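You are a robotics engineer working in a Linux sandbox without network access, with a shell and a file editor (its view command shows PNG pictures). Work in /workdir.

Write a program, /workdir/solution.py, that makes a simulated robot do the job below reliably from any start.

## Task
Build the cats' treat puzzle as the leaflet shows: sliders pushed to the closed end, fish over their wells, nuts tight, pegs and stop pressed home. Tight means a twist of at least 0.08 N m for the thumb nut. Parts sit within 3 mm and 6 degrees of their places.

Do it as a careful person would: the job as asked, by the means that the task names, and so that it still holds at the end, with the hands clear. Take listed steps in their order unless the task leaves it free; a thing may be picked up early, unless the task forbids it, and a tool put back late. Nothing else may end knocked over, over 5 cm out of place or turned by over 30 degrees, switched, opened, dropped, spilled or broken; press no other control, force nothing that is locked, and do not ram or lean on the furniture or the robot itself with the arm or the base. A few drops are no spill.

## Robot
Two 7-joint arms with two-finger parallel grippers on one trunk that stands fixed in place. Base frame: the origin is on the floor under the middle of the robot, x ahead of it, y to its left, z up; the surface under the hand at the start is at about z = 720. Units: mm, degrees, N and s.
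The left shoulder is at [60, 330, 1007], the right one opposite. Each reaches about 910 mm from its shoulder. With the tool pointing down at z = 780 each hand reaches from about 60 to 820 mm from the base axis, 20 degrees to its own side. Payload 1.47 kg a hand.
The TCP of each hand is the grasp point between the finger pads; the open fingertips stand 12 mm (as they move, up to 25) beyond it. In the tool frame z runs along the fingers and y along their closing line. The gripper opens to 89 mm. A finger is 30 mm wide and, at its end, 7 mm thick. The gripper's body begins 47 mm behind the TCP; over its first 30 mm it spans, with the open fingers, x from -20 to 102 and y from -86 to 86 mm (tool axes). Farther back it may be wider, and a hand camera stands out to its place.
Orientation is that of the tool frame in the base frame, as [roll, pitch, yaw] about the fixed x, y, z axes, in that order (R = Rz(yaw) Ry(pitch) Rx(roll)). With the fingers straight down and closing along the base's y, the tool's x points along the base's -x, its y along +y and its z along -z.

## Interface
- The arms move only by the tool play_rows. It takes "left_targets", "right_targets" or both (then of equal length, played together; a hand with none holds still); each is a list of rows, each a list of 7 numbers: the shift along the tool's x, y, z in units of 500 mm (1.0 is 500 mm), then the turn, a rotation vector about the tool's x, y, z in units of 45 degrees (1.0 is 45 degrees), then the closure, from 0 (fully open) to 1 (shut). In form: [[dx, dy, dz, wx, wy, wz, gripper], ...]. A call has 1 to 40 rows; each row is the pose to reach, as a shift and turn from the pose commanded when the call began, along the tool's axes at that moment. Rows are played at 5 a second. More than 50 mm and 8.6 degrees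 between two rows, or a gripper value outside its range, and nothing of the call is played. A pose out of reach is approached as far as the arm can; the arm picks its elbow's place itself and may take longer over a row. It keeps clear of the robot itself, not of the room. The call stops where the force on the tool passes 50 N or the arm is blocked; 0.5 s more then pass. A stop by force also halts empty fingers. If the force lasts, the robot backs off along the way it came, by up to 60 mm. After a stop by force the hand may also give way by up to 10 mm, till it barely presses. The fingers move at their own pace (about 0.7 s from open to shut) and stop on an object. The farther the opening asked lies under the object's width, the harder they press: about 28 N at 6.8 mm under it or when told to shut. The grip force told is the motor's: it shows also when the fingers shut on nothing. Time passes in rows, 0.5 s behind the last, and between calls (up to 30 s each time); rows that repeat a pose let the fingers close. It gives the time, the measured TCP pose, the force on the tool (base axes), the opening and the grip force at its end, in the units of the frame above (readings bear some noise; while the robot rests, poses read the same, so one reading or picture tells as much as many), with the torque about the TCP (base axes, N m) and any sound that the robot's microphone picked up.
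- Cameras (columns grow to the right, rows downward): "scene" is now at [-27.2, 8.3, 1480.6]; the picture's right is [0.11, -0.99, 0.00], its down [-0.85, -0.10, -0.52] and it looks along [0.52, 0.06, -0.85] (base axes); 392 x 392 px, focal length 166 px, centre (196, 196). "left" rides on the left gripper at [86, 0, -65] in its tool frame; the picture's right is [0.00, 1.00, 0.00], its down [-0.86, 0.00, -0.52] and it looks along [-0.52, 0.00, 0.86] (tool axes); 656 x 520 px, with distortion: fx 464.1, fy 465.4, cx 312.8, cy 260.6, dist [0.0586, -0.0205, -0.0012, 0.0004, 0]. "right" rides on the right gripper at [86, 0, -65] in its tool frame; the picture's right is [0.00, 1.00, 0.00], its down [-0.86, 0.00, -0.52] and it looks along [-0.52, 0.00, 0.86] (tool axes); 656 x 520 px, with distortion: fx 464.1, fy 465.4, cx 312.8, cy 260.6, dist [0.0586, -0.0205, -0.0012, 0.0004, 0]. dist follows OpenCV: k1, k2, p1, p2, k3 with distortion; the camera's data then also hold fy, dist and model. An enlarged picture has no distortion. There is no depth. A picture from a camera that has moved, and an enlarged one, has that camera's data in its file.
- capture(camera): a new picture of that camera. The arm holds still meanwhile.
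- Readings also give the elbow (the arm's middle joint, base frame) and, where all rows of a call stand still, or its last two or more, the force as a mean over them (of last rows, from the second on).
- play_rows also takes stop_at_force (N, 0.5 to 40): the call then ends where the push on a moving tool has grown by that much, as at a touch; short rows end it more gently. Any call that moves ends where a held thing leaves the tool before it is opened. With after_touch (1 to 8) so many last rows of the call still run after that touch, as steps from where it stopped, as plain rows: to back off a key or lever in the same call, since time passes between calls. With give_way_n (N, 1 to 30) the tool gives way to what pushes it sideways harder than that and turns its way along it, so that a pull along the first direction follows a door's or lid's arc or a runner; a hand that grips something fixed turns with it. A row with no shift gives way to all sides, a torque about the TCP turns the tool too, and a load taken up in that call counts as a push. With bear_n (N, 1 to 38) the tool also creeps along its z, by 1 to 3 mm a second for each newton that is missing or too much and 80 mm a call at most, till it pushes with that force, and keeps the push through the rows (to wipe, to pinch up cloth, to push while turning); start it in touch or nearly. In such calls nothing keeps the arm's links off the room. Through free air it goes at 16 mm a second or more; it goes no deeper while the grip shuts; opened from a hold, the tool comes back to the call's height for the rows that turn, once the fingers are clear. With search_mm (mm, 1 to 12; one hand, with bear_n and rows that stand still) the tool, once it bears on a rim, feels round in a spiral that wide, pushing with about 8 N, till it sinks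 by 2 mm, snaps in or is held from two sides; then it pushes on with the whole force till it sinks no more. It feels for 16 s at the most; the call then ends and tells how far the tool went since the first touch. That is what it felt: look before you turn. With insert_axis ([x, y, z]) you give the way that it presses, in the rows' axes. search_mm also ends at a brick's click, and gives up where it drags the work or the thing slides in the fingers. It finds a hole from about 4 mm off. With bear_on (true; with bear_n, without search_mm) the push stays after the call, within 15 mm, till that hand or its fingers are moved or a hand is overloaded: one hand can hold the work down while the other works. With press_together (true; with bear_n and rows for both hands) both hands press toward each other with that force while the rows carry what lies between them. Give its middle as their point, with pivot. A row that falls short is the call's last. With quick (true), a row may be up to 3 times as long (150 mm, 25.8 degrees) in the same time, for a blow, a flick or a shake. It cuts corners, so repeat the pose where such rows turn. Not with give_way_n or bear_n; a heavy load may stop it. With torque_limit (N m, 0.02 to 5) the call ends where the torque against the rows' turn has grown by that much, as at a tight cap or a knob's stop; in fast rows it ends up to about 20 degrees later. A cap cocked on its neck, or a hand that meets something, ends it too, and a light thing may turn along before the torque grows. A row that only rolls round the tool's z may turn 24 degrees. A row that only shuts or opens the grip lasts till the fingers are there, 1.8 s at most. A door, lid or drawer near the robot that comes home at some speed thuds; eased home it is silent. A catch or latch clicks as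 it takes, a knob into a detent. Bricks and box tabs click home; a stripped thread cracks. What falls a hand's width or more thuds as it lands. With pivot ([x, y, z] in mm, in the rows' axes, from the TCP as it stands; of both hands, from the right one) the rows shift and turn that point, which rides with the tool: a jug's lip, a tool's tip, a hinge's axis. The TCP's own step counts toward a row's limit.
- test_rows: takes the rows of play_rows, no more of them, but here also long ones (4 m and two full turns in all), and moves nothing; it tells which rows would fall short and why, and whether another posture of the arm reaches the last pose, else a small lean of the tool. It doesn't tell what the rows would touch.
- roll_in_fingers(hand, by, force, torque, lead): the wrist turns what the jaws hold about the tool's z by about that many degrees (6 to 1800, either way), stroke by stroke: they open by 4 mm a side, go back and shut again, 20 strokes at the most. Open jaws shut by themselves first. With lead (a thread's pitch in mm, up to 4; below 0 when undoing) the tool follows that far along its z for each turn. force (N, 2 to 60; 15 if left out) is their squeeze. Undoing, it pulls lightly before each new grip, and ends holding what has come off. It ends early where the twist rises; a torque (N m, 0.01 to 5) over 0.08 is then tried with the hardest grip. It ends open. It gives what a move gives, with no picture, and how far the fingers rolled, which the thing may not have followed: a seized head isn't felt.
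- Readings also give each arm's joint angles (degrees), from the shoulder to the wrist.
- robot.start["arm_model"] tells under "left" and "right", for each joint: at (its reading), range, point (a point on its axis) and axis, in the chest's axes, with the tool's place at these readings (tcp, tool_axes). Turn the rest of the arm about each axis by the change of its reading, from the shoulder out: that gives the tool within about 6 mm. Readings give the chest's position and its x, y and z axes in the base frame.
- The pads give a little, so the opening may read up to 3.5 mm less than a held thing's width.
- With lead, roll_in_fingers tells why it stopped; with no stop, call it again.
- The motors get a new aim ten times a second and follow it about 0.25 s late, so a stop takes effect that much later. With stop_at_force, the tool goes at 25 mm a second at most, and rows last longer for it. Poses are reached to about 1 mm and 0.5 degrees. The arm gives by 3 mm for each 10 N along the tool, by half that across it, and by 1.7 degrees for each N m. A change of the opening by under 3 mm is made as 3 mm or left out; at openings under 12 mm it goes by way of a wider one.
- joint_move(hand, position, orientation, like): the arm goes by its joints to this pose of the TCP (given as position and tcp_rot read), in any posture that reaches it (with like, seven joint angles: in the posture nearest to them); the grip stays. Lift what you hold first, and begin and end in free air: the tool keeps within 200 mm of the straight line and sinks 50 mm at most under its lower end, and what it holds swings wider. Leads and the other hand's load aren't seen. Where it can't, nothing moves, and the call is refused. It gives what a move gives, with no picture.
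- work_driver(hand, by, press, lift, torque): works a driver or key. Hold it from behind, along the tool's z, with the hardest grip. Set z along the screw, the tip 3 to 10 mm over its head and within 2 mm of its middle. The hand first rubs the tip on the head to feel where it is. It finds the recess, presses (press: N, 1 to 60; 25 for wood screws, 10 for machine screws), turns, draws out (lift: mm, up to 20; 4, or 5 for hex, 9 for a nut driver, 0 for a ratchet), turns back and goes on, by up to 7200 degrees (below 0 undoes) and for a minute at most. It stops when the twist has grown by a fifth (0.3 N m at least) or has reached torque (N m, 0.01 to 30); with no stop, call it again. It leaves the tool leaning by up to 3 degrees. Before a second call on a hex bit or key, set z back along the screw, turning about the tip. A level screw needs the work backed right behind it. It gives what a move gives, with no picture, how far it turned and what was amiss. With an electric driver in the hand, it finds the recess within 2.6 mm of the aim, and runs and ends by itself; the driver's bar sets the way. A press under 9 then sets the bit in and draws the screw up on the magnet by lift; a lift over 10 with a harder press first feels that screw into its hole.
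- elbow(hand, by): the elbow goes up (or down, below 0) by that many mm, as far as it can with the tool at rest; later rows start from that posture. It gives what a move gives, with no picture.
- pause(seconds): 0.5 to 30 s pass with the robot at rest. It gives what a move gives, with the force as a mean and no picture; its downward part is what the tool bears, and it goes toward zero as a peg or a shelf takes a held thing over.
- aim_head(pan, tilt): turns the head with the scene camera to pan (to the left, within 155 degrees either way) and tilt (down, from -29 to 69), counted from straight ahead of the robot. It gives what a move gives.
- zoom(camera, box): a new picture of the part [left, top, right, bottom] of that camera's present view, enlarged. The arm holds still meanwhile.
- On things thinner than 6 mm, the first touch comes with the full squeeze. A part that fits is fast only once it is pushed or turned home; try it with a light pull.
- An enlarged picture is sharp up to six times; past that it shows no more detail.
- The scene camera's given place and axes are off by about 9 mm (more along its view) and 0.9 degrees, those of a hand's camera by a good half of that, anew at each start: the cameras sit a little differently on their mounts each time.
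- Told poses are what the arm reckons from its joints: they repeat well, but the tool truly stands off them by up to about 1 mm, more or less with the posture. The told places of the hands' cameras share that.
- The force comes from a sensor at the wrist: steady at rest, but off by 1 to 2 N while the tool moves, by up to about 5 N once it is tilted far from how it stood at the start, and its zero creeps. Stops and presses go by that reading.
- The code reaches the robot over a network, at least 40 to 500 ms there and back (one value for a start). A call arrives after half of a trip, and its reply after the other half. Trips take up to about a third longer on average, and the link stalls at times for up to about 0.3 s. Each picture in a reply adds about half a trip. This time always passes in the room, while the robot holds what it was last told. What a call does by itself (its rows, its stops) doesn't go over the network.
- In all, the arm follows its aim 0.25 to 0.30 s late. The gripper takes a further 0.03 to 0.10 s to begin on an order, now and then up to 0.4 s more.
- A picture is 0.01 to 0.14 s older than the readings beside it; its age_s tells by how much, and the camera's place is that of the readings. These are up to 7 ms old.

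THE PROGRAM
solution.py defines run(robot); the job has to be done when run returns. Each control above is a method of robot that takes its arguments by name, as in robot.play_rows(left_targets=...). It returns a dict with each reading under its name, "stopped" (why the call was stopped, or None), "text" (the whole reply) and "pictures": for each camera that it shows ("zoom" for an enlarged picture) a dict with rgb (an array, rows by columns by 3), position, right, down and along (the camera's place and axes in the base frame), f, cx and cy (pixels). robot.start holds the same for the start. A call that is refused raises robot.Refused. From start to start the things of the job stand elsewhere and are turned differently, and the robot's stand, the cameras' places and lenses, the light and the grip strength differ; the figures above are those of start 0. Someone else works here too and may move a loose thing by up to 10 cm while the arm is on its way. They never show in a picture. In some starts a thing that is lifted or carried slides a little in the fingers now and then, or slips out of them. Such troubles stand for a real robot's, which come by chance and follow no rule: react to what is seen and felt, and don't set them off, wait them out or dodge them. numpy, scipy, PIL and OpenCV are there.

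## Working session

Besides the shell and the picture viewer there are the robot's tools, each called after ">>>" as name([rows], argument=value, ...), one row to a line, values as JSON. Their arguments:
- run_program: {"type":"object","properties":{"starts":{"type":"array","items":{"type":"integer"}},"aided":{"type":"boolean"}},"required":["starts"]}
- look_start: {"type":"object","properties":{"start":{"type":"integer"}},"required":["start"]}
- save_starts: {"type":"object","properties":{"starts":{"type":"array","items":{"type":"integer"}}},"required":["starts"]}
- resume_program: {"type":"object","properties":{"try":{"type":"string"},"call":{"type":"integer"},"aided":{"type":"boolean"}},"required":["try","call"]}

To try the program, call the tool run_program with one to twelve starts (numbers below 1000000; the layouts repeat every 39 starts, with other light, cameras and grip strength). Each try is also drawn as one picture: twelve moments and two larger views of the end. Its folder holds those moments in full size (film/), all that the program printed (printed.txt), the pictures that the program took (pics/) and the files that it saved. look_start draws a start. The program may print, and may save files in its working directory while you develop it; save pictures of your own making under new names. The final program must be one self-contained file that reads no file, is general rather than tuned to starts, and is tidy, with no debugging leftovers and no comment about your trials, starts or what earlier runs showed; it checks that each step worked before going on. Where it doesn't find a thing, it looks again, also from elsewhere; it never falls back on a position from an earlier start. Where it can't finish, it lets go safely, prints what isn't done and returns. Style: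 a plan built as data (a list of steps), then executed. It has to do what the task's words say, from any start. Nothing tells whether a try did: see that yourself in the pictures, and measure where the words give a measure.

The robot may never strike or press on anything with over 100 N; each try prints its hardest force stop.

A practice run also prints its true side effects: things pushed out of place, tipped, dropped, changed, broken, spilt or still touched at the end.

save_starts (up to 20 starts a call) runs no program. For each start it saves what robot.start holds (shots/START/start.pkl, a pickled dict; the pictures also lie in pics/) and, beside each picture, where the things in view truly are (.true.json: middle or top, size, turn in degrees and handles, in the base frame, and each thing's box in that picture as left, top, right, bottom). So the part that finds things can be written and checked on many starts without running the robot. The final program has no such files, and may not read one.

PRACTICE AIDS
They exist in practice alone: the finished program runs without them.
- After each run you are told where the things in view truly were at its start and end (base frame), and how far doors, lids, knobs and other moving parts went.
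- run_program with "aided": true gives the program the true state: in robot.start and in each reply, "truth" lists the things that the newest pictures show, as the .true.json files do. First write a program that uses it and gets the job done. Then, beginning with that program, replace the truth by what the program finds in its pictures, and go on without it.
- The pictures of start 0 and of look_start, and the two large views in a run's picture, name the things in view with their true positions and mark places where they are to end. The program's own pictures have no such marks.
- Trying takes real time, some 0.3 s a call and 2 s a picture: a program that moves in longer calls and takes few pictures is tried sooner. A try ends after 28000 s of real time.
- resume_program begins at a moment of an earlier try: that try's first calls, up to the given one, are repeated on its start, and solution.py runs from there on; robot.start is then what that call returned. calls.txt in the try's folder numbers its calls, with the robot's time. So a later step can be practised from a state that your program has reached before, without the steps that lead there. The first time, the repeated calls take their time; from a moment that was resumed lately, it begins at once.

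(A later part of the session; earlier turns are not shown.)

```bash
cd /workdir && cat src/i_job.py
```

```text
# ---------------------------------------------------------------- the job

CAMERA_SPOT, CAMERA_AXIS = np.array([86.0, 0.0, -65.0]), np.array([-0.518, 0.0, 0.855])
# How to look: from which side (0 is from the shoulder), with which lean, from how far.
BOARD_LOOKS = [(140, 10, 360), (60, 20, 330), (-30, 35, 380)]
TABLE_LOOK, OVERVIEW = (0, 28, 430), (0, 25, 350)
CLOSER_LOOKS = [(0, 25, 290), (0, 55, 300), (70, 5, 310), (-60, 5, 310)]
# Where each hand looks for parts, with y toward its own side.
SURVEY_SPOTS = [(690, 380), (400, 400)]
FURTHER_SPOTS = [(380, 130), (560, 250), (800, 150), (850, 450), (550, 520), (300, 300), (650, 0)]
OVER_THE_PART, OVER_THE_PLACE = 55.0, 22.0
WELL_SEEN, MOVES_PER_PART, NUT_TORQUE = 0.6, 8, 0.15
# A part is lowered in rows of step till the push is force, and then pressed with nudge so that a chamfer guides it.
# It is in once it stands less than slack above its place, or sinks by drop under a rim that it met.
# Each round begins with a look and goes on with probes (shifts in the part's frame), or else with a spiral search.
# Less than threaded above its place it has slipped past the rim, and is only lowered further.
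Fit = namedtuple("Fit", "step force nudge slack drop rounds threaded", defaults=[0])
RINGS = [ring(1.4, 0, count=6), ring(2.3, 0, count=12)[1::2], ring(2.7, 0, count=12)[::2]]
ON_THE_RIM, IN_THE_MIDDLE = (3.5, 0, 0), (0, 0, 0)
FITS = {"slider": Fit(2.0, 4.0, 0, 3.0, np.inf, [[(0, y, 0) for y in (0.8, -0.8, 1.6, -1.6)]] * 2),
        "stop": Fit(1.2, 3.0, 4.5, 1.8, 3.0, RINGS),
        "fish": Fit(2.0, 4.0, 0, 2.5, np.inf, RINGS, threaded=16.0),
        "nut": Fit(2.0, 4.0, 4.5, 7.7, 2.4, [[IN_THE_MIDDLE, *probes] for probes in RINGS]),
        "peg": Fit(2.0, 7.0, 0, 2.4, 1.9, [[ON_THE_RIM, IN_THE_MIDDLE, *probes] for probes in RINGS])}
ROUND_FIT = Fit(2.0, 5.0, 0, 2.5, np.inf, [[], []])
RACK_FIT = Fit(2.0, 7.0, 0, 4.5, np.inf, [np.vstack(RINGS)])
GRIPPED_PRESS, TOP_PRESS, PIN_TILT = 15.0, 44.0, 3.5
# How a fish can swing and a slider run back, and how much of that is let pass (at each tightening of the nut).
FISH_PLAY, FISH_SLACKS = turn("z", np.arange(-90, 90, 0.75)), (3.5, 4.5, 5.5)
SLIDER_PLAY, SLIDER_SLACK = [shift(x) for x in np.arange(-3, 100, 0.5)], 2.5


class Job:
    """The robot at the table, with the skills that the plan's steps call for."""

    def __init__(self, robot):
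        self.robot, self.scene = robot, Scene()
        self.hands = {side: Hand(robot, side) for side in SIDES}
        self.hand = self.hands["right"]
        self.held = self.hold = self.width = None
        self.doubtful, self.trying, self.failed = [], [], []

    # ------------------------------------------------------------ looking

    def use(self, side):
        """Work with this hand; the other one waits at its side."""
        if self.hand is not self.hands[side]:
            self.park(next(hand for hand in self.hands.values() if hand.side != side))
            self.hand = self.hands[side]
            self.hand.heard = ""
        return self.hand

    def park(self, hand):
        sign = SIDES[hand.side]
        hand.travel(shift(280, 560 * sign, 1010) @ pointing(45 * sign, 10), self.scene.relief())

    def look_at(self, target, around, lean, distance):
        """A picture of a spot, from as near to the wanted viewpoint as the arm gets."""
        hand, relief = self.hand, self.scene.relief()
        outward = heading(target - shoulder(hand.side))
        for share, change in itertools.product((1, 0.5, 0), (0, -10, 10, -20, 20)):
            tool = pointing(outward - share * around * SIDES[hand.side], lean + change)
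            tool[:3, 3] = target - tool[:3, :3] @ (CAMERA_SPOT + distance * CAMERA_AXIS)
            if relief.judge(hand.side, tool, (FULL_OPENING,))[1] < 5:
                if not self.held:
                    hand.asked = FULL_OPENING
                hand.travel(tool, relief, self.load())
                return hand.look()
        raise OutOfReach(f"the {hand.side} hand cannot look at {target.round()}")

    def look_at_spot(self, x, y):
        return self.look_at(np.array([x, y * SIDES[self.hand.side], TABLE]), *TABLE_LOOK)

    def spot_board(self):
        """Find the board roughly with the head's camera."""
        found = search_board(View(self.robot.start["pictures"]["scene"]))
        for pan, tilt in [(0, 55), (15, 45), (-15, 65)]:
            if found.quality > 0.55:
                break
            for hand in self.hands.values():
                self.park(hand)
            self.robot.aim_head(pan=pan, tilt=tilt)
            found = search_board(View(self.robot.capture(camera="scene")["pictures"]["scene"]))
        if found.quality < 0.45:
            raise Trouble("the board was not found")
        self.scene.board = found.pose

    def calibrate_camera(self):
        """Calibrate the working hand's camera on the board; gives the pictures taken."""
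        hand, scene = self.hand, self.scene
        for offset in (0, -25, 25):
            views, tools = [], []
            for around, lean, distance in BOARD_LOOKS:
                views.append(self.look_at(placed(scene.board, BOARD_TOP * UP), around + offset, lean, distance))
                tools.append(hand.pose)
            scene.board = search_board(views[-1]).pose
            correction, board = calibrate(views, tools, scene.board)
            if board.quality > 0.85:
                hand.correction, scene.board = correction, board.pose
                for view in views:
                    view.pose = view.told @ correction
                return views
        raise Trouble(f"the {hand.side} camera could not be calibrated")

    def survey(self):
        """Find the board, the leaflet and the parts."""
        scene, views = self.scene, []
        self.spot_board()
        for side, hand in self.hands.items():
            hand.gains = View(self.robot.start["pictures"][side]).gains
            self.use(side)
            views += self.calibrate_camera()
            views += [self.look_at_spot(*spot) for spot in SURVEY_SPOTS]
        leaflet = search_leaflet(views)
        for spot in [(720, 100), (650, -100)]:
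            if leaflet.quality < 0.5:
                views.append(self.look_at_spot(*spot))
                leaflet = search_leaflet(views)
        scene.leaflet = leaflet.pose
        scene.map_table(views)
        for view in views:
            scene.update(view, KINDS.values())
        self.search(lambda: any(scene.missing(kind) > 0 for kind in KINDS.values()), KINDS.values())

    def search(self, lacking, kinds):
        """Look over the table from further viewpoints for as long as something is lacking."""
        scene = self.scene
        for side in sorted(SIDES, key=lambda side: side != self.hand.side):
            for spot in FURTHER_SPOTS + SURVEY_SPOTS:
                if not lacking():
                    return
                self.use(side)
                try:
                    view = self.look_at_spot(*spot)
                except OutOfReach:
                    continue
                scene.update(view, kinds)
                for kind in kinds:
                    stray = scene.study([view], kind) if scene.missing(kind) > 0 else None
                    if stray:
                        self.find_anew(stray)

    def find_board_again(self):
        """The board is not where it was."""
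        scene = self.scene
        for look in [TABLE_LOOK, (40, 20, 430), (-40, 20, 430)]:
            view = self.look_at(placed(scene.board, BOARD_TOP * UP), *look)
            rough = search_board(view).pose
            rough = min([rough, rough @ turn("z", 180.0)], key=lambda pose: gap(pose, scene.board)[1])
            hidden = widened(view.fingers | view.silhouette(scene.built_pieces(), rough), 6)
            found = fit_edges(view, BOARD_EDGES, rough, hidden, rough[:3, 3], (30, 30, 5), (20, 12, 6, 3, 2))
            if found.quality > 0.6:
                scene.board = found.pose
                return
        raise Trouble("the board was lost")

    def follow_board(self, view, point):
        """Refine the board's pose near a point; tells whether it is still about where it was."""
        hidden = self.scene.covered(view)
        if self.held:
            hidden |= widened(view.silhouette(self.held.kind.pieces, self.held_pose()), 8)
        found = fit_edges(view, BOARD_EDGES, self.scene.board, hidden, point, (3, 3, 0.3), (20, 10, 5, 3, 2))
        if found.quality > 0.4:
            self.scene.board = found.pose
        return found.quality > 0.4

    def find_anew(self, part):
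        """Forget a part and look for it from several sides, around the place where it was."""
        kind, scene, spot = part.kind, self.scene, part.centre()
        scene.forget(part)
        for _ in range(2):
            spot[2], views = TABLE + 20, []
            for look in CLOSER_LOOKS:
                with contextlib.suppress(OutOfReach):
                    views.append(self.look_at(spot, *look))
            found = scene.study(views, kind) if views else None
            if not found or np.linalg.norm((found.centre() - spot)[:2]) < 75:
                break
            spot = found.centre()
        if found:
            scene.note(found)
        for view in views:
            scene.update(view, [kind])
        for other in scene.parts(kind):
            other.studied |= np.linalg.norm((other.centre() - spot)[:2]) < 75

    # ------------------------------------------------------------ taking and carrying

    def held_pose(self):
        return self.hand.pose @ inverse(self.hold)

    def still_holds(self):
        return self.hand.opening > self.width - 6

    def load(self):
        return corners_of(self.held.kind, inverse(self.hold)) if self.held else np.zeros((0, 3))

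    def choose(self, kind, places):
        """The easiest part of a kind and its next move toward the board; a part that is astray comes first."""
        scene = self.scene
        self.search(lambda: not scene.parts(kind), [kind])
        goals = [scene.board @ place for place in places]
        parts = sorted(scene.parts(kind), key=lambda part: (
            not part.astray, not is_upright(part.pose), part.quality < WELL_SEEN, gap(part.pose, goals[0])[0]))
        if not parts:
            raise Trouble(f"no {kind.name} was found")
        options = []
        for part in parts if not parts[0].astray else ():
            planner = Planner(kind, scene.relief(part), self.hand.side, goals, scene.rack_places(), self.failed)
            options.append((planner.without_table(part.pose), part, planner))
            if options[-1][0].cost < GOOD_ENOUGH:
                break
        move, chosen, _ = min(options, key=lambda option: option[0].cost, default=(NO_MOVE, parts[0], None))
        for _, part, planner in options:
            if move.cost > EXTRA_MOVE + 2 * GOOD_ENOUGH:
                staged = planner.by_table(part.pose, scene.free_spots(planner.relief, part.pose, goals[0]), move.cost)
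                move, chosen = (staged, part) if staged.side else (move, chosen)
        if not move.side:
            planner = Planner(kind, scene.relief(chosen, hollows=True), self.hand.side, failed=self.failed)
            move = planner.anyhow(chosen.pose, scene.free_spots(planner.relief, chosen.pose, goals[0])[:5])
        if not move.side:
            self.doubtful += [part for part in scene.loose if np.linalg.norm(part.centre() - chosen.centre()) < 70]
            raise Trouble(f"no {kind.name} is in reach")
        return chosen, move

    def take(self, part, move):
        """Look at a part and its neighbours from close by; grips it, and tells so, if they lie as expected."""
        hand, kind, scene = self.use(move.side), part.kind, self.scene
        hand.asked = move.grasp.width + ROOM_TO_TAKE
        hand.travel(raised(twisted(kind, part.pose, move.grasp.askew) @ move.hold, OVER_THE_PART), scene.relief())
        view = hand.look()
        pose, quality = fit_part(view, kind, part.pose, scene.mask(view, kind), view.fingers, (14, 8, 4, 2))
        distance, angle = gap(pose, part.pose)
        if quality < (0.2 if part.studied else 0.4) or distance > 6 or angle > 8:
            self.find_anew(part)
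            return False
        part.pose, part.quality = pose, NEAR_BONUS * quality + 0.15
        scene.update(view, KINDS.values())
        part.quality, tool = 1.0, twisted(kind, pose, move.grasp.askew) @ move.hold
        fingers = placed(tool, gripper_points(move.grasp.width, hand.asked))
        if part not in scene.loose or scene.relief(part).clearances(fingers)[0] < -1:
            return False
        self.lay_hold(part, move, tool)
        return True

    def lay_hold(self, part, move, tool):
        self.doubtful.append(part)
        self.close_on(part.kind, tool, move.grasp.width)
        self.doubtful.pop()
        self.scene.forget(part)
        self.trying = [move.goal @ move.hold]
        off = to_vector(inverse(tool) @ self.hand.pose)
        self.held, self.hold = part, move.hold @ from_vector(off * [1, 0, 1, 0, 1, 0])

    def tidy(self, part, move):
        """Put a part that is astray or hemmed in on a free spot, and see how it comes to lie."""
        hand, scene, tool = self.use(move.side), self.scene, part.pose @ move.hold
        hand.asked = move.grasp.width + ROOM_TO_LEAVE
        hand.travel(raised(tool, OVER_THE_PART), scene.relief())
        self.lay_hold(part, move, tool)
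        part.pose = move.goal
        hand.travel(raised(move.goal @ self.hold, OVER_THE_PLACE), scene.relief(), self.load())
        hand.feel(raised(hand.aim, -OVER_THE_PLACE - 10), force=3, step=4)
        self.let_go()
        self.find_anew(Part(part.kind, move.goal))

    def close_on(self, kind, tool, width):
        """Go down around a part by feel and grip it."""
        hand, self.width = self.hand, width
        if hand.pose[2, 3] > tool[2, 3] + 28:
            hand.move(raised(tool, 25))
        if hand.feel(tool, force=8, step=5) and hand.pose[2, 3] > tool[2, 3] + 2:
            raise Trouble(f"the fingers met something on their way to the {kind.name}")
        hand.grip(width - 10)
        if not -5 < hand.opening - width < 4:
            raise Trouble(f"the {kind.name} was not gripped")

    def follow_held(self, view):
        """Measure how the part sits in the fingers; it may have slid or turned between the pads."""
        kind, tool, lay = self.held.kind, self.hand.pose, self.held.pose
        hidden, pinched = widened(view.fingers, 2), shift(z=fingertip(self.width) - 8)
        grip = lay @ self.hold @ pinched

        def fit_from(start, sigmas):
            def pose_at(x):
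                x = x + start
                pads = tool @ pinched @ shift(*x[:3]) @ turn("y", x[3])
                return pads @ inverse(grip) @ slid(lay, (0, 0, x[4]), grip[:3, 3])
            spin = 3.0 if kind.symmetry is not ROUND else 0.3
            return fit_any_edges(view, kind.pieces, pose_at, (*sigmas, spin), hidden)

        best = fit_from(np.zeros(5), (0.6, 0.4, 0.6, 0.6))
< truncated lines 293-367 >
            found = fit_edges(view, RACK_EDGES, rack.pose, hidden, goal[:3, 3], (4, 4, 1.5), (20, 10, 5, 3, 2))
            if found.quality < 0.35:
                self.doubtful.append(rack)
                raise Trouble("the rack is not where it was")
            goal, rack.pose = found.pose @ inverse(rack.pose) @ goal, found.pose
            if not self.insert(goal, RACK_FIT, RACK_FIT.rounds[0]):
                raise Trouble(f"the {kind.name} does not go into the rack")
        else:
            self.hand.feel(raised(self.approach(goal), -10), force=3)
        self.scene.loose.append(Part(kind, goal))
        self.let_go()

    def fetch(self, step):
        """Take a part with a grasp that suits its place; gives its turn about the place's axis."""
        for _ in range(MOVES_PER_PART):
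            part, move = self.choose(step.kind, step.places)
            self.trying = [part.pose @ move.hold]
            if part.quality < WELL_SEEN and not part.studied:
                self.find_anew(part)
            elif move.target == "anyhow":
                self.tidy(part, move)
            elif self.take(part, move):
                if move.target == "board":
                    return inverse(self.scene.board @ step.places[0]) @ move.goal
                self.set_aside(move.goal)
        raise Trouble(f"no grasp of the {step.kind.name} suits its place")

    # ------------------------------------------------------------ working in the board

    def bring(self, step):
        """Fetch a part and set it into the board; the fingers stay on it."""
        scene, place = self.scene, step.places[0] @ self.fetch(step)
        fit = FITS.get(step.kind.name, ROUND_FIT)
        for probes in fit.rounds:
            if not self.follow_board(self.hover(scene.board @ place), placed(scene.board, place[:3, 3])):
                self.find_board_again()
                self.follow_board(self.hover(scene.board @ place), placed(scene.board, place[:3, 3]))
            fingers = gripper_points(self.width, self.width + ROOM_TO_LEAVE)
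            if scene.relief().clearances(placed(scene.board @ place @ self.hold, fingers))[0] < -2.5:
                raise Trouble(f"the {step.kind.name} has shifted in the fingers")
            self.hand.heard = ""
            if self.insert(scene.board @ place, fit, probes):
                self.held, scene.built[step.words] = None, Part(step.kind, place)
                return
        raise Trouble(f"the {step.kind.name} does not go in")

    def reach_over(self, step, grasps=None, room=ROOM_TO_TAKE + 4):
        """Bring open fingers straight over the step's part; gives their pose on it."""
        scene, part = self.scene, self.scene.built[step.words]
        pose = scene.board @ part.pose
        kind = part.kind._replace(grasps=grasps or part.kind.grasps[:1], symmetry=ONE_WAY)
        move = Planner(kind, scene.relief(part), self.hand.side).move(pose, [pose], "board")
        if not move.side:
            raise OutOfReach(f"the {kind.name} cannot be reached from above")
        hand, self.hold, self.width = self.use(move.side), move.hold, move.grasp.width
        hand.asked = move.grasp.width + room
        hand.travel(raised(pose @ move.hold, 45), scene.relief())
        self.inspect(step)
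        return scene.board @ part.pose @ move.hold

    def seat(self, step):
        """Have the step's part in the board and the fingers on it, be it for the first time or again."""
        if step.words in self.scene.built:
            self.close_on(step.kind, self.reach_over(step), self.width)
        else:
            self.bring(step)

    def sighting(self, part, view):
        """Where a picture shows a part of the board, from where it should be; None if it is not there."""
        scene, hidden = self.scene, widened(view.fingers, 2)
        self.follow_board(view, placed(scene.board, part.pose[:3, 3]))
        goal, sunk = scene.board @ part.pose, BOARD_TOP - part.pose[2, 3]
        pieces = [np.maximum(piece, (-np.inf, -np.inf, sunk)) for piece in part.kind.pieces
                  if piece[:, 2].max() > sunk + 1]
        tips, turns = 0.01 if is_upright(part.kind.rest) else 8, 8 if part.kind.symmetry is ONE_WAY else 0.01
        seen = fit_any_edges(view, pieces, lambda x: goal @ from_vector(x), (0.7, 0.7, 2, tips, tips, turns), hidden)
        shown, coloured = overlap(view, pieces, seen.pose, view.mask(part.kind.colour), hidden)
        return inverse(goal) @ seen.pose if shown > 0.2 and seen.quality + coloured > 1.1 else None

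    def inspect(self, step):
        """How far the step's part shows to be off its place; if it is gone, it is looked for."""
        scene, part = self.scene, self.scene.built[step.words]
        offset = self.sighting(part, self.hand.look())
        if offset is None:
            back = self.hand.aim, self.hand.asked
            self.find_board_again()
            offset = self.sighting(part, self.look_at(placed(scene.board, part.pose[:3, 3]), *CLOSER_LOOKS[0]))
            if offset is None:
                del scene.built[step.words]
                self.find_anew(Part(part.kind, scene.board @ part.pose))
                raise Trouble(f"the {part.kind.name} is not in its place")
            self.hand.asked = back[1]
            self.hand.travel(back[0], scene.relief())
        return offset

    def locate(self, step, pieces, changes):
        """Look at some pieces of the step's part, which is free to move in one way; gives the change that shows."""
        scene, part, place = self.scene, self.scene.built[step.words], step.places[-1]
        view = self.look_at(centre_of(part.kind, scene.board @ place), *CLOSER_LOOKS[0])
        if not self.follow_board(view, placed(scene.board, place[:3, 3])):
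            self.find_board_again()
        alike = [piece for other in scene.built.values() if other is not part and other.kind is part.kind
                 for piece in other.pieces()]
        votes = (view.mask(part.kind.colour) - 0.5) * ~(view.fingers | view.silhouette(alike, scene.board))
        change = max(changes, key=lambda change: votes[view.silhouette(pieces, scene.board @ place @ change)].sum())
        part.pose = place @ change
        return change

    def swing_of(self, step):
        """How far a fish is turned off its well."""
        return heading(self.locate(step, step.kind.pieces, FISH_PLAY)[:, 0])

    # ------------------------------------------------------------ the skills

    def set_in(self, step):
        """A fish on its stud, a cup in its recess or a lid on its cup."""
        if step.words not in self.scene.built:
            self.bring(step)
            self.let_go()
        self.inspect(step)

    def keep_on(self, step):
        """A lid still on its cup at the end, or else put on again."""
        self.look_at(placed(self.scene.board, BOARD_TOP * UP), *OVERVIEW)
        self.set_in(step.other)

    def slide_in(self, step):
        """A slider into the bay, and along the channel till it meets the end or the slider before it."""
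        self.seat(step)
        hand, scene, part = self.hand, self.scene, self.scene.built[step.words]
        end = scene.board @ shift(*step.places[-1][:3, 3] - part.pose[:3, 3]) @ part.pose
        tool, along = raised(end @ self.hold, self.above(end) + 0.5), -scene.board[:3, 0]
        hand.feel(shift(*-8 * along) @ tool, force=8, step=5)
        hand.feel(shift(*5 * along) @ tool, force=4, step=1.5)
        short = (end[:3, 3] - self.held_pose()[:3, 3]) @ along
        part.pose = shift(short) @ inverse(scene.board) @ end
        self.let_go()
        self.inspect(step)
        if abs(short) > 2.5:
            raise Trouble(f"the slider stopped {short:.0f} mm short of its place")

    def keep_closed(self, step):
        """The sliders pushed to the closed end again, if the last one has been moved."""
        if self.locate(step.other, SLIDER_IN_SIGHT, SLIDER_PLAY)[0, 3] > SLIDER_SLACK:
            self.slide_in(step.other)

    def screw_on(self, step):
        """A nut tight on its stud; if the fish under it has turned, that is put right and the nut tightened anew."""
        for slack in FISH_SLACKS:
            self.tighten(step)
            if abs(self.swing_of(step.other)) < slack:
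                return
            self.seat(step)
            self.hand.roll(-120, 3 * NUT_TORQUE)
            self.let_go()
            self.line_up(step.other)
        raise Trouble("the fish does not stay over its well")

    def tighten(self, step):
        """Roll a nut on till the twist rises."""
        self.seat(step)
        for _ in range(3):
            tight = self.hand.roll(1800, NUT_TORQUE)
            if tight or self.sighting(self.scene.built[step.words], self.hand.look()) is None:
                break
        self.let_go()
        height = self.inspect(step)[2, 3]
        if not tight or height > 2.5:
            raise Trouble("the nut is not tight")

    def line_up(self, step):
        """Swing a fish about its stud, by the tail, till it lies over its well."""
        scene, part, swing = self.scene, self.scene.built[step.words], self.swing_of(step)
        self.close_on(part.kind, self.reach_over(step, TAIL_GRASPS), self.width)
        swings = np.linspace(swing, 0, 8)[1:]
        self.hand.move(*scene.board @ step.places[0] @ turn("z", swings) @ self.hold)
        part.pose = step.places[0]
        self.let_go()

    def plug_in(self, step):
        """A pin into its hole, set upright if it leans, and pressed till it snaps."""
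        if step.words not in self.scene.built:
            self.bring(step)
            self.scene.built[step.words].snapped = self.hand.press(GRIPPED_PRESS, depth=5)
            self.let_go()
        part, offset = self.scene.built[step.words], self.inspect(step)
        if tilt(offset) > PIN_TILT:
            with contextlib.suppress(OutOfReach):
                self.straighten(step, heading(offset[:3, 2]))
        if not part.snapped:
            self.press_on_top(step)
        part.pose = raised(step.places[0], -PIN_PROUD)
        self.inspect(step)

    def straighten(self, step, towards):
        """Fingers that close along the way in which a pin leans set it upright; it is pressed in their grip."""
        part = self.scene.built[step.words]
        grasp = part.kind.grasps[0]._replace(spins=(towards - 90, towards + 90))
        self.close_on(part.kind, self.reach_over(step, [grasp], room=26), self.width)
        self.hand.heard = ""
        part.snapped |= self.hand.press(GRIPPED_PRESS, depth=7)
        self.let_go()

    def press_on_top(self, step):
        """Press a pin home with the tips of the shut fingers."""
        part, tool = self.scene.built[step.words], self.reach_over(step)
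        hand = self.hand
        top = TABLE + step.places[0][2, 3] - PIN_PROUD + corners_of(part.kind)[:, 2].max() + fingertip(0)
        hand.heard = ""
        hand.grip(0.0)
        hand.move(raised(tool, top + PIN_PROUD + 8 - tool[2, 3]))
        hand.feel(raised(tool, top - 6 - tool[2, 3]), force=3)
        snapped = hand.press(TOP_PRESS, depth=hand.pose[2, 3] - top + 4)
        proud = hand.pose[2, 3] - top
        hand.rise(12)
        self.let_go(30)
        if not snapped and abs(proud) > 1.5:
            raise Trouble(f"the {part.kind.name} does not go home")

    def recover(self):
        """Free the hand after trouble, with its part put back, and look anew at what is in doubt."""
        hand = self.hand
        if not self.held or self.still_holds():
            self.failed += self.trying
        self.trying = []
        if self.held and self.still_holds():
            with contextlib.suppress(Trouble):
                hand.rise(15)
                self.set_aside(self.held.pose)
        if self.held:
            self.doubtful.append(Part(self.held.kind, self.held_pose()))
            if self.still_holds():
                hand.feel(raised(hand.aim, -150), force=3, step=5)
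        self.held = None
        hand.grip(min(FULL_OPENING, hand.opening + ROOM_TO_LEAVE))
        hand.settle()
        hand.rise(40)
        if not self.doubtful:
            self.park(hand)
        while self.doubtful:
            self.find_anew(self.doubtful.pop())


# ---------------------------------------------------------------- the plan

# places: the poses that the part takes in turn, in the board's frame; other: a step whose part must stay put.
Step = namedtuple("Step", "words skill kind places other", defaults=[None, None, None])
ATTEMPTS = 8


def make_plan(board):
    """The leaflet's steps; the pegs go in from the far side, so that none stands in the way."""
    holes = sorted(PEG_HOLES, key=lambda hole: -np.linalg.norm(placed(board, (*hole, 0)) - shoulder("right")))
    sliders = [Step(f"slider {i + 1} at the closed end", Job.slide_in, KINDS["slider"],
                    [shift(x, CHANNEL_Y, FLOOR) for x in (BAY_X, CHANNEL_END + 25 + 50 * i)]) for i in range(3)]
    stop = Step("stop pressed home", Job.plug_in, KINDS["stop"], [shift(*STOP_HOLE, FLOOR - STEM + PIN_PROUD)])
    fish = [Step(f"fish {i + 1} over its well", Job.set_in, KINDS["fish"], [shift(*stud, BOARD_TOP)])
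            for i, stud in enumerate(STUDS)]
    nuts = [Step(f"nut {i + 1} tight", Job.screw_on, KINDS["nut"], [shift(*stud, BOARD_TOP + FISH_THICK + 1)], fish[i])
            for i, stud in enumerate(STUDS)]
    pegs = [Step(f"peg {i + 1} pressed home", Job.plug_in, KINDS["peg"], [shift(*hole, BOARD_TOP - STEM + PIN_PROUD)])
            for i, hole in enumerate(holes)]
    cups = [Step(f"{name} in its recess", Job.set_in, KINDS[name], [shift(*centre, FLOOR)])
            for name, centre in RECESSES.items()]
    lids = [Step(f"lid on the {name}", Job.set_in, KINDS["lid"], [shift(*centre, FLOOR + CUP_HEIGHTS[name] - LID_PLUG)])
            for name, centre in RECESSES.items()]
    checks = [Step("sliders still at the closed end", Job.keep_closed, other=sliders[-1]),
              *[Step(f"{lid.words} still", Job.keep_on, other=lid) for lid in lids]]
    return [*sliders, stop, *fish, *nuts, *pegs, *cups, *lids, *checks]


def attempt(job, words, action):
    """Do something, trying again after trouble; tells whether it worked."""
    job.trying, job.failed = [], []
    for _ in range(ATTEMPTS):
        try:
            action()
            return True
        except Trouble as trouble:
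            print(f"{words}: {trouble}")
            with contextlib.suppress(Trouble):
                job.recover()
    return False


def run(robot):
    job = Job(robot)
    surveyed = attempt(job, "survey", job.survey)
    plan = make_plan(job.scene.board if surveyed else np.eye(4))
    while surveyed and plan and attempt(job, plan[0].words, functools.partial(plan[0].skill, job, plan[0])):
        plan.pop(0)
    attempt(job, "hands clear", functools.partial(job.park, job.hand))
    print("Not done: " + "; ".join(step.words for step in plan) if plan else "The puzzle is built.")
```

```bash
cd /workdir && sed -n 290,370p src/i_job.py; cat src/a_head.py
```

```text
            return fit_any_edges(view, kind.pieces, pose_at, (*sigmas, spin), hidden)

        best = fit_from(np.zeros(5), (0.6, 0.4, 0.6, 0.6))
        if best.quality < 0.5:
            starts = itertools.product((0, -4, 4, -8, 8), (0,), (0, 4, -4, 8, 12), (0, -12, 12), (0,))
            fits = [fit_from(np.array(start), (3, 0.4, 3, 6)) for start in starts]
            slid_to = max(fits, key=lambda seen: seen.quality)
            best = slid_to if slid_to.quality > best.quality + 0.12 else best
        if best.quality < 0.35:
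            raise Trouble(f"the {kind.name} is not seen in the fingers")
        self.hold = inverse(best.pose) @ tool

    def rim_height(self, goal):
        """How far over a pose the held part is clear of everything."""
        underside = np.vstack([piece * [share, share, 1] for piece in self.held.kind.pieces for share in (0, 0.5, 1)])
        return -self.scene.relief().clearances(placed(goal, underside))[1]

    def hover(self, goal):
        """Carry the part to over a pose; gives a picture taken there."""
        tool = raised(goal @ self.hold, self.rim_height(goal) + OVER_THE_PLACE)
        self.hand.travel(tool, self.scene.relief(), self.load())
        if not self.still_holds():
            raise Trouble(f"the {self.held.kind.name} was dropped")
        view = self.hand.look()
        self.follow_held(view)
        return view

    def above(self, goal):
        """How far the held part is above a pose."""
        return self.held_pose()[2, 3] - goal[2, 3]

    def approach(self, goal):
        """Bring the part to just over its place; gives the tool's pose for that place."""
        self.hand.move(raised(goal @ self.hold, self.rim_height(goal) + 5))
        return goal @ self.hold

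    def insert(self, goal, fit, probes):
        """Lower the part into its place, feeling for the hole on a rim; tells whether it went in."""
        hand, heights = self.hand, []

        def sink(tool, force):
            hand.feel(raised(tool, -10), force, fit.step)
            if fit.slack < self.above(goal) < fit.threaded:
                hand.feel(raised(tool, -10), 1.5 * force, fit.step)
            if fit.nudge:
                hand.nudge(fit.nudge)
            heights.append(self.above(goal))
            return heights[-1] <= max(fit.slack, max(heights) - fit.drop)

        def push_on():
            return sink(raised(hand.aim, 2 - max(0, self.above(goal))), 1.5 * fit.force)

        if sink(self.approach(goal), fit.force):
            return True
        for probe in probes:
            tool = goal @ shift(*probe) @ self.hold
            hand.move(raised(hand.aim, 7), raised(tool, heights[-1] + 7))
            if sink(tool, fit.force):
                return True
        if len(probes):
            return False
        if push_on():
            return True
        hand.search_hole(4)
        return push_on()

    def let_go(self, height=OVER_THE_PART):
        self.hand.grip(self.width + ROOM_TO_LEAVE)
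        self.held = None
        self.hand.settle()
        self.hand.rise(height)

    def set_aside(self, goal):
        """Put the part on the table or into the rack, to take it anew."""
        kind, rack = self.held.kind, self.scene.rack()
        view = self.hover(goal)
        if is_upright(goal) and not is_upright(kind.rest):
            hidden = widened(view.fingers | view.silhouette(kind.pieces, self.held_pose()), 6)
            found = fit_edges(view, RACK_EDGES, rack.pose, hidden, goal[:3, 3], (4, 4, 1.5), (20, 10, 5, 3, 2))
            if found.quality < 0.35:
                self.doubtful.append(rack)
"""Build the cats' treat puzzle in the order of its leaflet.

The hand cameras are calibrated on the board and on the fingers, and the table is surveyed.
Each step of PLAN then takes one part: a grasp that suits both ends of the trip is chosen with
a model of the arms, the part is looked at before it is taken and again in the fingers over its
place, it is set in by feel, and the result is checked in a picture.

Poses are 4 x 4 matrices in the base frame. Units are mm, degrees and N.
"""
import contextlib
import functools
import itertools
from collections import namedtuple

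import cv2
import numpy as np
from scipy.ndimage import binary_fill_holes, map_coordinates
from scipy.spatial.transform import Rotation

TABLE = 720.0
UP = np.array([0.0, 0.0, 1.0])


class Trouble(Exception):
    """Something did not go as planned; the step may be tried again."""


class OutOfReach(Trouble):
    """The arm has no posture for a pose."""


class Refused(Trouble):
    """The robot did not take a call."""


# ---------------------------------------------------------------- poses

def shift(x=0.0, y=0.0, z=0.0):
    pose = np.eye(4)
    pose[:3, 3] = x, y, z
    return pose


def turn(axis, angle):
    """The pose turned by angle about the x, y or z axis; angle may be an array."""
    i, j = {"x": (1, 2), "y": (2, 0), "z": (0, 1)}[axis]
    angle = np.radians(angle)
    pose = np.zeros(np.shape(angle) + (4, 4)) + np.eye(4)
    pose[..., i, i] = pose[..., j, j] = np.cos(angle)
    pose[..., j, i] = np.sin(angle)
    pose[..., i, j] = -np.sin(angle)
    return pose


def from_vector(vector):
    """The pose of a shift and a rotation vector."""
    pose = shift(*vector[:3])
    pose[:3, :3] = cv2.Rodrigues(np.radians(np.array(vector[3:6], float)))[0]
    return pose


def to_vector(pose):
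    return np.r_[pose[:3, 3], Rotation.from_matrix(pose[:3, :3]).as_rotvec(degrees=True)]


def inverse(pose):
    result = np.eye(4)
    result[:3, :3] = pose[:3, :3].T
    result[:3, 3] = -pose[:3, 3] @ pose[:3, :3]
    return result


def placed(pose, points):
    return np.asarray(points, float) @ pose[:3, :3].T + pose[:3, 3]


def raised(pose, height):
    return shift(z=height) @ pose


def about(point, change):
    """A change of pose that turns about a point."""
    return shift(*point) @ change @ shift(*-np.asarray(point))


def gap(a, b):
    """The distance and the angle between two poses."""
    vector = to_vector(inverse(a) @ b)
    return np.linalg.norm(vector[:3]), np.linalg.norm(vector[3:])


def is_upright(pose):
    return pose[2, 2] > 0.9


def tilt(pose):
    return angle_between(pose[:3, 2], UP)


def wrap(angle):
    return (angle + 180.0) % 360.0 - 180.0


def heading(vector):
    return np.degrees(np.arctan2(vector[1], vector[0]))


def angle_between(a, b):
    return np.degrees(np.arctan2(np.linalg.norm(np.cross(a, b)), np.dot(a, b)))


def pointing(side, lean=0.0):
    """Fingers down, the camera's side toward the heading side, fingers leant to that side."""
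    return turn("z", side) @ turn("x", 180.0) @ turn("y", lean)
```

```bash
cd /workdir && cat src/b_shapes.py; cat src/h_scene.py; cat tmp/t63.py; cat tmp/t56.py
```

```text
# ---------------------------------------------------------------- the kit

def ring(radius, z, x=0.0, y=0.0, count=32):
    angles = np.linspace(0, 2 * np.pi, count, endpoint=False)
    return np.c_[x + radius * np.cos(angles), y + radius * np.sin(angles), np.full(count, z)]


def turned(*profile):
    """The corners of a convex body of revolution, from (radius, z) pairs."""
    return np.vstack([ring(radius, z) for radius, z in profile])


def prism(half_outline, low, high):
    """The corners of a convex plate that is symmetric about its x axis."""
    return np.array([(x, side * y, z) for x, y in half_outline for side in (1, -1)
                     for z in (low, high)], float)


def block(xs, ys, zs):
    return np.array(list(itertools.product(xs, ys, zs)), float)


# The board's frame: origin on the table under its middle, x toward the channel's open end.
BOARD_HALF = (160.0, 110.0)
BOARD_TOP = 29.0
FLOOR = 15.0
CHANNEL_Y, CHANNEL_HALF, CHANNEL_END = -75.0, 20.75, -145.0
LIPS_END, LIPS_HALF_GAP = 88.0, 11.7
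BAY_X = 124.0
STOP_HOLE = (107.0, CHANNEL_Y)
PEG_HOLES = [(x, y) for x in (85.0, 132.0) for y in (75.0, 25.0, -25.0)]
STUDS = [(-135.0, -5.0), (-40.0, -5.0)]
STUD_TOP = 49.0
WELLS = [(-95.0, -5.0), (0.0, -5.0)]
RECESSES = {"teal cup": (-120.0, 70.0), "yellow cup": (-50.0, 70.0), "pink cup": (20.0, 70.0)}
HOLE_RADIUS, WELL_RADIUS, RECESS_RADIUS = 5.25, 11.0, 23.6
CUP_HEIGHTS = {"teal cup": 54.0, "yellow cup": 42.0, "pink cup": 32.0}
RACK_TOP = 14.0
RACK_HOLES = [(x, y) for x in (-45.0, 0.0, 45.0) for y in (-22.5, 22.5)]
STEM, FISH_THICK, LID_PLUG = 9.0, 10.0, 6.0
# How far a pin stands out of its hole in the board before it is pressed home.
PIN_PROUD = 4.0
# The leaflet's frame: origin under the middle of its lower edge, x toward its back.
LEAFLET_HALF, LEAFLET_DEPTH, LEAFLET_HEIGHT = 210.0, 193.0, 265.0
LEAFLET_RIDGE = 135.0
LEAFLET_STEPS = [block((x, LEAFLET_DEPTH), (-LEAFLET_HALF, LEAFLET_HALF),
                       (min(1, (x + 9) / LEAFLET_RIDGE) * LEAFLET_HEIGHT,)) for x in range(0, 135, 9)]
LEAFLET = np.vstack([block((-6, LEAFLET_DEPTH), (-LEAFLET_HALF - 8, LEAFLET_HALF + 8), (0,)), LEAFLET_STEPS[-1]])
BOARD = block((-BOARD_HALF[0], BOARD_HALF[0]), (-BOARD_HALF[1], BOARD_HALF[1]), (0, BOARD_TOP))
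HOLLOWS = [block((CHANNEL_END, LIPS_END), CHANNEL_Y + np.array([-1, 1]) * LIPS_HALF_GAP, (FLOOR,)),
           block((LIPS_END, BOARD_HALF[0]), CHANNEL_Y + np.array([-1, 1]) * CHANNEL_HALF, (FLOOR,)),
           *[ring(RECESS_RADIUS, FLOOR, *centre) for centre in RECESSES.values()]]

PAD_HALF = 15.5
ROUND, HALF_TURN, ONE_WAY = range(0, 360, 15), (0, 180), (0,)

# pose: the tool in the part's frame; spins: turns about the part's z that give a like grasp;
# final: whether the part can be set in with it, or only be moved on the table;
# askew: how far the closing fingers turn a lying pin into line.
Grasp = namedtuple("Grasp", "pose width spins cost final askew", defaults=[0])
# pieces: convex bodies; rest: how it lies on the table; symmetry: turns about its z that
# leave it the same; yaws: the turns on the table that look different; mark: a round edge on
# one end face, which tells that end from the other.
Kind = namedtuple("Kind", "name colour count pieces rest symmetry yaws grasps mark", defaults=[None])


def corners_of(kind, pose=np.eye(4)):
    return placed(pose, np.vstack(kind.pieces))


def fingertip(opening):
    """How far the fingertips stand beyond the TCP."""
    return np.interp(opening, (0, 16, 24, 36, 60, 75, 89), (24.6, 25.3, 25.1, 24.1, 20.8, 17.2, 12.1))


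def pinch(width, lowest, lean=0.0, past=None):
    """The tool gripping across the z axis, its pads down to lowest and that far past the axis."""
    past = PAD_HALF + abs(lean) / 4 if past is None else past
    sine, cosine = np.sin(np.radians(abs(lean))), np.cos(np.radians(lean))
    tip = shift(np.sign(lean) * (past - PAD_HALF * cosine), 0, lowest + PAD_HALF * sine)
    return tip @ pointing(0, lean) @ shift(z=-fingertip(width))


def upright_grasps(width, lowest, spins=ROUND, steepest=35):
    return [Grasp(pinch(width, lowest, lean), width, spins, abs(lean) / 10, abs(lean) <= steepest)
            for lean in (0, 20, -20, 35)]


def fish_grasps():
    return [grasp._replace(pose=shift(20) @ turn("z", side) @ grasp.pose)
            for grasp in upright_grasps(36, 2, ONE_WAY) for side in HALF_TURN]


TAIL_GRASPS = [Grasp(shift(54) @ turn("z", side) @ pinch(30, 2), 30, ONE_WAY, 0, True) for side in HALF_TURN]
# The lean and askew with which a lying pin is moved on the table.
LYING_GRASPS = [(0, 0), (25, 0), (45, 0), (60, 0), (55, 20), (55, -20)]


def pin(name, colour, count, radius, crown, leans):
    """A peg or the stop: a body on a stem, which lies on the table."""
    pieces = [turned((radius, STEM), *crown), turned((3.8, 0), (4.9, 1.1), (4.9, STEM))]
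    width, length = 2 * radius, crown[-1][1]
    taper = heading((crown[0][1] - STEM, radius - crown[0][0]))
    rest = shift(STEM - length / 2, 0, radius) @ turn("y", 90 + taper) @ shift(z=-STEM)
    grasps = [Grasp(pinch(width, 25), width, ROUND, 0, True)]
    grasps += [Grasp(pinch(width, 21.5, lean, past), width, ROUND, lean / 10, True)
               for lean, past in ((20, 24), (35, 21))]
    grasps += [Grasp(pinch(width, STEM + 2, lean, radius - 1.5), width, HALF_TURN, cost, True)
               for lean, cost in leans]
    for side, (lean, askew) in itertools.product(range(0, 360, 90), LYING_GRASPS):
        across = side % 180 == 0
        span, middle = (width, STEM / 3) if across else (length, 0)
        pose = inverse(rest) @ shift(middle) @ turn("z", side) @ pinch(span, 1.5, lean)
        if across or not askew:
            grasps.append(Grasp(pose, span, ONE_WAY, lean / 25 + abs(askew) / 4 + (0 if across else 3), False, askew))
    return Kind(name, colour, count, pieces, rest, ROUND, ROUND, grasps)


def standing(name, colour, count, pieces, grasps, symmetry=ROUND, mark=None):
    yaws = {ROUND: ONE_WAY, HALF_TURN: range(0, 180, 15), ONE_WAY: ROUND}[symmetry]
    return Kind(name, colour, count, pieces, np.eye(4), symmetry, yaws, grasps, mark)


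def knob(radius, low, high):
    return turned((radius, low), (radius, high - 2.8), (radius - 0.8, high - 0.8), (radius - 2.8, high))


# What shows of a slider between the channel's lips.
SLIDER_IN_SIGHT = [block((-25, 25), (-6, 6), (5.8,)), knob(8, 5.8, 32)]
FIN = np.array([(x, y, z) for x, y in [(56, 0), (56, 6), (69.6, 14.6), (66, 0)] for z in (0, FISH_THICK)])

KINDS = {kind.name: kind for kind in [
    standing("slider", "blue", 3, [prism([(25, 16), (21, 20), (-21, 20), (-25, 16)], 0, 5.8), knob(8, 5.8, 32)],
             upright_grasps(16, 17), HALF_TURN),
    pin("stop", "red", 1, 11, [(11, 33.2), (10.2, 35.2), (8.3, 36)], [(60, 0), (55, 1), (-30, 2), (-35, 2)]),
    standing("fish", "orange", 2,
             [prism([(-14, 0), (-9, 9), (2, 15), (20, 18), (40, 15), (56, 6)], 0, FISH_THICK), FIN, FIN * [1, -1, 1]],
             fish_grasps(), ONE_WAY),
    standing("nut", "white", 2, [turned((12.5, 0), (12.5, 12), (10.8, 16))], upright_grasps(24, 4, steepest=0),
             mark=ring(3.3, 0)),
    pin("peg", "green", 6, 8, [(7.4, 38.1), (6.4, 43.4), (5.1, 45.4), (2.8, 46.6), (0, 47)],
        [(60, 0), (55, 1), (65, 1), (-30, 2), (-35, 2)]),
    *[standing(name, name.split()[0], 1, [turned((23, 0), (23, height))],
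               upright_grasps(46, max(17, height - 22)), mark=ring(20, height))
      for name, height in CUP_HEIGHTS.items()],
    standing("lid", "brown", 3,
             [turned((19, 0), (19, LID_PLUG)), turned((24, LID_PLUG), (24, 9.2), (23.3, 10)), knob(7.3, 10, 27)],
             upright_grasps(14, 12.5), mark=ring(19, 0)),
    standing("rack", "brown", 1, [block((-65, 65), (-40, 40), (0, RACK_TOP))], [], HALF_TURN),
]}

# ---------------------------------------------------------------- what is where

# By how much a sighting from close by counts for more.
NEAR_BONUS = 1.15


class Part:
    """A part and how well it was seen; studied: from several sides; astray: not at rest on the table or in the rack."""

    def __init__(self, kind, pose, quality=1.0, studied=False, astray=False):
        self.kind, self.pose, self.quality, self.studied, self.astray = kind, pose, quality, studied, astray
        self.snapped = False

    def centre(self):
        return centre_of(self.kind, self.pose)

    def pieces(self):
        return [placed(self.pose, piece) for piece in self.kind.pieces]

    def clashes(self, other):
        """Whether two sightings claim the same piece of the table."""
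        outlines = [cv2.convexHull(np.vstack(part.pieces())[:, :2].astype(np.float32)) for part in (self, other)]
        return cv2.intersectConvexConvex(*outlines)[0] > 0.2 * min(map(cv2.contourArea, outlines))


class Scene:
    """The things on the table, as last seen; built holds the parts in the board, in its frame, by step."""

    def __init__(self):
        self.board = self.leaflet = self.bare = self.inland = None
        self.loose = []
        self.built = {}

    def parts(self, kind):
        return [part for part in self.loose if part.kind.name == kind.name]

    def missing(self, kind):
        return kind.count - sum(part.kind.name == kind.name for part in [*self.loose, *self.built.values()])

    def forget(self, part):
        self.loose = [other for other in self.loose if other is not part]

    def built_pieces(self, without=None):
        return [piece for part in self.built.values() if part is not without for piece in part.pieces()]

    def relief(self, without=None, hollows=False):
        bodies, ground = [piece for part in self.loose if part is not without for piece in part.pieces()], []
        if self.board is not None:
            studs = [ring(4, STUD_TOP, *stud) for stud in STUDS]
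            bodies += [placed(self.board, piece) for piece in studs + self.built_pieces(without)]
            ground = [placed(self.board, piece) for piece in [BOARD] + (HOLLOWS if hollows else [])]
        if self.leaflet is not None:
            bodies += [placed(self.leaflet, piece) for piece in LEAFLET_STEPS]
        return Relief(bodies, ground)

    def covered(self, view):
        """The pixels in which the fingers or the parts that are built in hide the board."""
        return widened(view.fingers | view.silhouette(self.built_pieces(), self.board), 4)

    def mask(self, view, kind):
        """Where a kind shows. A cup is dark inside, pale yellow looks like wood, and dim orange like brown."""
        mask = view.mask(kind.colour)
        if kind.colour == "orange":
            mask = mask | view.mask("dim orange") & widened(mask, 9)
        if kind.colour == "yellow":
            mask = mask | view.mask("pale yellow") & ~widened(view.silhouette([BOARD], self.board), 4)
        return binary_fill_holes(mask) if kind.name in CUP_HEIGHTS else mask

    def update(self, view, kinds):
        """Note the parts that a picture shows at rest on the table, and forget those that it shows to be gone."""
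        ignored = view.silhouette([BOARD, *self.built_pieces()], self.board) | view.silhouette([LEAFLET], self.leaflet)
        ignored |= view.silhouette([piece for part in self.loose if part.astray for piece in part.pieces()], np.eye(4))
        for kind in kinds:
            others = [piece for part in self.loose if part.kind.colour != kind.colour for piece in part.pieces()]
            mask, hidden = self.mask(view, kind), view.fingers | ignored | view.silhouette(others, np.eye(4))
            for part in self.parts(kind):
                shown, coloured = overlap(view, kind.pieces, part.pose, mask, hidden)
                if shown > 0.7 and coloured < 0.3 and np.linalg.norm(view.pose[:3, 3] - part.centre()) < 480:
                    self.forget(part)
            for pose, quality in find_parts(view, kind, mask & ~ignored):
                centre = centre_of(kind, pose)
                if self.over_the_table(centre):
                    nearness = np.clip(380 / np.linalg.norm(view.pose[:3, 3] - centre), 0.8, NEAR_BONUS)
                    self.note(Part(kind, pose, quality * nearness))

    def study(self, views, kind):
        """The part, lying anyhow, that explains what the known things leave of a kind's colour; or None."""
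        known = [piece for part in self.loose if part.kind.colour == kind.colour for piece in part.pieces()]
        known += [placed(self.board, piece) for part in self.built.values() if part.kind.colour == kind.colour
                  for piece in part.pieces()]
        known += [placed(self.leaflet, LEAFLET)]
        masks = [self.mask(view, kind) & ~view.silhouette(known, np.eye(4)) for view in views]
        spots = colour_peaks(views, masks, self.inland > 0, np.ptp(kind.pieces[0][:, 1]))
        pose, quality = max((fit_anyhow(views, masks, kind, spot) for spot in spots),
                            key=lambda seen: seen.quality, default=Sighting(None, 0.0))
        if quality < 0.42:
            return None
        rested = fit_in_all(views, masks, kind, laid_to_rest(kind, pose), level=True)
        astray = (rested.quality < 0.85 * quality or gap(pose, rested.pose)[0] > 12
                  or abs(tilt(pose) - tilt(kind.rest)) > 30)
        return Part(kind, pose if astray else rested.pose, 1.2, True, astray)

    def map_table(self, views):
        """Note the cells of GRID that are bare of unknown things, and how far each lies inside the table's edge."""
        self.bare = (from_above(views, [view.mask("grey") for view in views], TABLE) > 0).view(np.uint8)
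        patches = cv2.morphologyEx(self.bare, cv2.MORPH_OPEN, np.ones((15, 15)))
        _, labels, boxes, _ = cv2.connectedComponentsWithStats(patches)
        broad = ((labels > 0) & (boxes[labels, 4] > 0.1 * boxes[1:, 4].max())).view(np.uint8)
        table = cv2.fillConvexPoly(np.zeros_like(broad), cv2.convexHull(cv2.findNonZero(broad)), 1)
        self.inland = CELL * cv2.distanceTransform(table, cv2.DIST_L2, 3)

    def over_the_table(self, point):
        return self.inland[tuple(np.round((point - GRID[0, 0])[:2] / CELL).astype(int))] > 0

    def note(self, seen):
        """Keep the better of two sightings of one part; a pin in the rack is known without any."""
        same = [part for part in self.parts(seen.kind) if part.clashes(seen)]
        if all(part.quality < seen.quality and is_upright(part.pose) == is_upright(seen.pose) for part in same):
            self.loose = [part for part in self.loose if part not in same] + [seen]
            radius = np.linalg.norm(corners_of(seen.kind, seen.pose) - seen.centre(), axis=1).max()
            self.bare[np.linalg.norm((GRID - seen.centre())[..., :2], axis=2) < radius + 10] = True

    def rack(self):
        return max(self.parts(KINDS["rack"]), key=lambda part: part.quality, default=None)

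    def rack_places(self):
        """The poses of a pin in the rack's two middle holes."""
        rack = self.rack()
        return [rack.pose @ shift(x, y, RACK_TOP - STEM) for x, y in RACK_HOLES if x == 0] if rack else []

    def free_spots(self, relief, start, goal):
        """Spots of bare table with room around them; first those between two poses and far from the edge."""
        near = np.array([480, (start[1, 3] + goal[1, 3]) / 2, 0])
        costs = np.linalg.norm(GRID - near, axis=2) + 2 * np.maximum(0, 150 - self.inland)
        usable = (cv2.erode(self.bare, np.ones((25, 25))) > 0) & (self.inland > 65)
        spots, costs = (values[::6, ::6][usable[::6, ::6]] for values in (GRID + TABLE * UP, costs))
        chosen = []
        for spot in spots[costs.argsort()]:
            room = np.vstack([ring(radius, 1.0, count=12) for radius in (0, 22, 40)]) + spot
            if all(np.linalg.norm(spot - other) > 70 for other in chosen) and relief.clearances(room)[-1] > 0:
                chosen.append(spot)
                if len(chosen) == 8:
                    break
        return chosen


import sys,glob; sys.path.insert(0,'/workdir/dev')
from show import *
run=sys.argv[1]
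sc=pickle.load(open(f'/workdir/runs/{run}/scene.pkl','rb'))
s=Scene(); s.board,s.leaflet,s.bare,s.inland=sc['board'],sc['leaflet'],sc['bare'],sc['inland']
s.loose=[Part(KINDS[k],p,q,st,a) for k,p,q,st,a in sc['loose'] if k=='rack']
K=KINDS['peg']; pose=max([p for k,p,*_ in sc['loose'] if k=='peg'],key=lambda p:p[0,3]); rel=s.relief(); c=centre_of(K,pose); h=heading(pose[:,2]); print(c,h)
print('rows: lean; cols: heading of the lean side; R reach, G gripper hits, A arm hits, digit cost')
print('    ',' '.join('%3d'%t for t in range(-90,91,10)))
for lean in (0,15,25,35,45,55,65,72):
    row=[]
    for t in range(-90,91,10):
        tool=shift(c[0],c[1],TABLE)@turn('z',t)@pinch(16,1.5,lean)
        j,cost=posture('right',tool); g=rel.clearances(placed(tool,gripper_points(16,30)))[0]>0; tot=rel.judge('right',tool,(16,30))[1]
        row.append('%3s'%(('R' if j is None else '')+('' if g else 'G') or ('A' if not np.isfinite(tot) else '%d'%tot)))
    print('%4d'%lean,' '.join(row))
"survey vs truth, then a dry run of the plan"
import sys,glob,time; sys.path.insert(0,'/workdir/dev')
from show import *
NAMES={'blue slider':'slider','cup lid':'lid','orange fish':'fish','green peg':'peg','thumb nut':'nut','peg rack':'rack'}
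class H:
    def __init__(s,side): s.side=side
class Dry(Job):
    def __init__(s,scene): s.scene=scene; s.hand=H('right'); s.failed=[]; s.doubtful=[]
    def search(s,*a): pass
for run in sys.argv[1:]:
    sc=pickle.load(open(f'/workdir/runs/{run}/scene.pkl','rb')); truth={}
    for f in sorted(glob.glob(f'/workdir/runs/{run}/v*.pkl')):
        for t in pickle.load(open(f,'rb'))['truth'] or []:
            truth[(t['name'],tuple(np.round(t['centre'])))]=t
    s=Scene(); s.board,s.leaflet,s.bare,s.inland=sc['board'],sc['leaflet'],sc['bare'],sc['inland']
    s.loose=[Part(KINDS[k],p,q,st,a) for k,p,q,st,a in sc['loose']]
    notes=[]
    for (n,c),t in truth.items():
        k=NAMES.get(n,'stop' if 'stop' in n else n)
        if k not in KINDS: continue
        ps=s.parts(KINDS[k]); p=min(ps,key=lambda p:np.linalg.norm(p.centre()-c),default=None)
        if p is None or np.linalg.norm(p.centre()-c)>4: notes.append((k,[int(x) for x in c],None if p is None else (round(float(np.linalg.norm(p.centre()-c))),round(float(p.quality),2))))
    print(run,'missing',{k.name:s.missing(k) for k in KINDS.values() if s.missing(k)},'off',notes,'astray',[p.kind.name for p in s.loose if p.astray])
    j=Dry(s); out=[]
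    for st in make_plan(s.board):
        if st.kind is None: continue
        seq=''
        try:
            for _ in range(8):
                part,mv=j.choose(st.kind,st.places); j.hand.side=mv.side; seq+=mv.target[0]+'%.0f'%mv.cost; s.forget(part)
                if mv.target=='board': s.built[st.words]=Part(st.kind,st.places[-1]); break
                s.loose.append(Part(st.kind,laid_to_rest(st.kind,mv.goal) if mv.target=='anyhow' else mv.goal))
            else: seq+='!!'
        except Trouble as e: seq+=' !!'+str(e)
        out.append(st.kind.name[:2]+':'+seq)
    print('   ',' '.join(out),flush=True)
```

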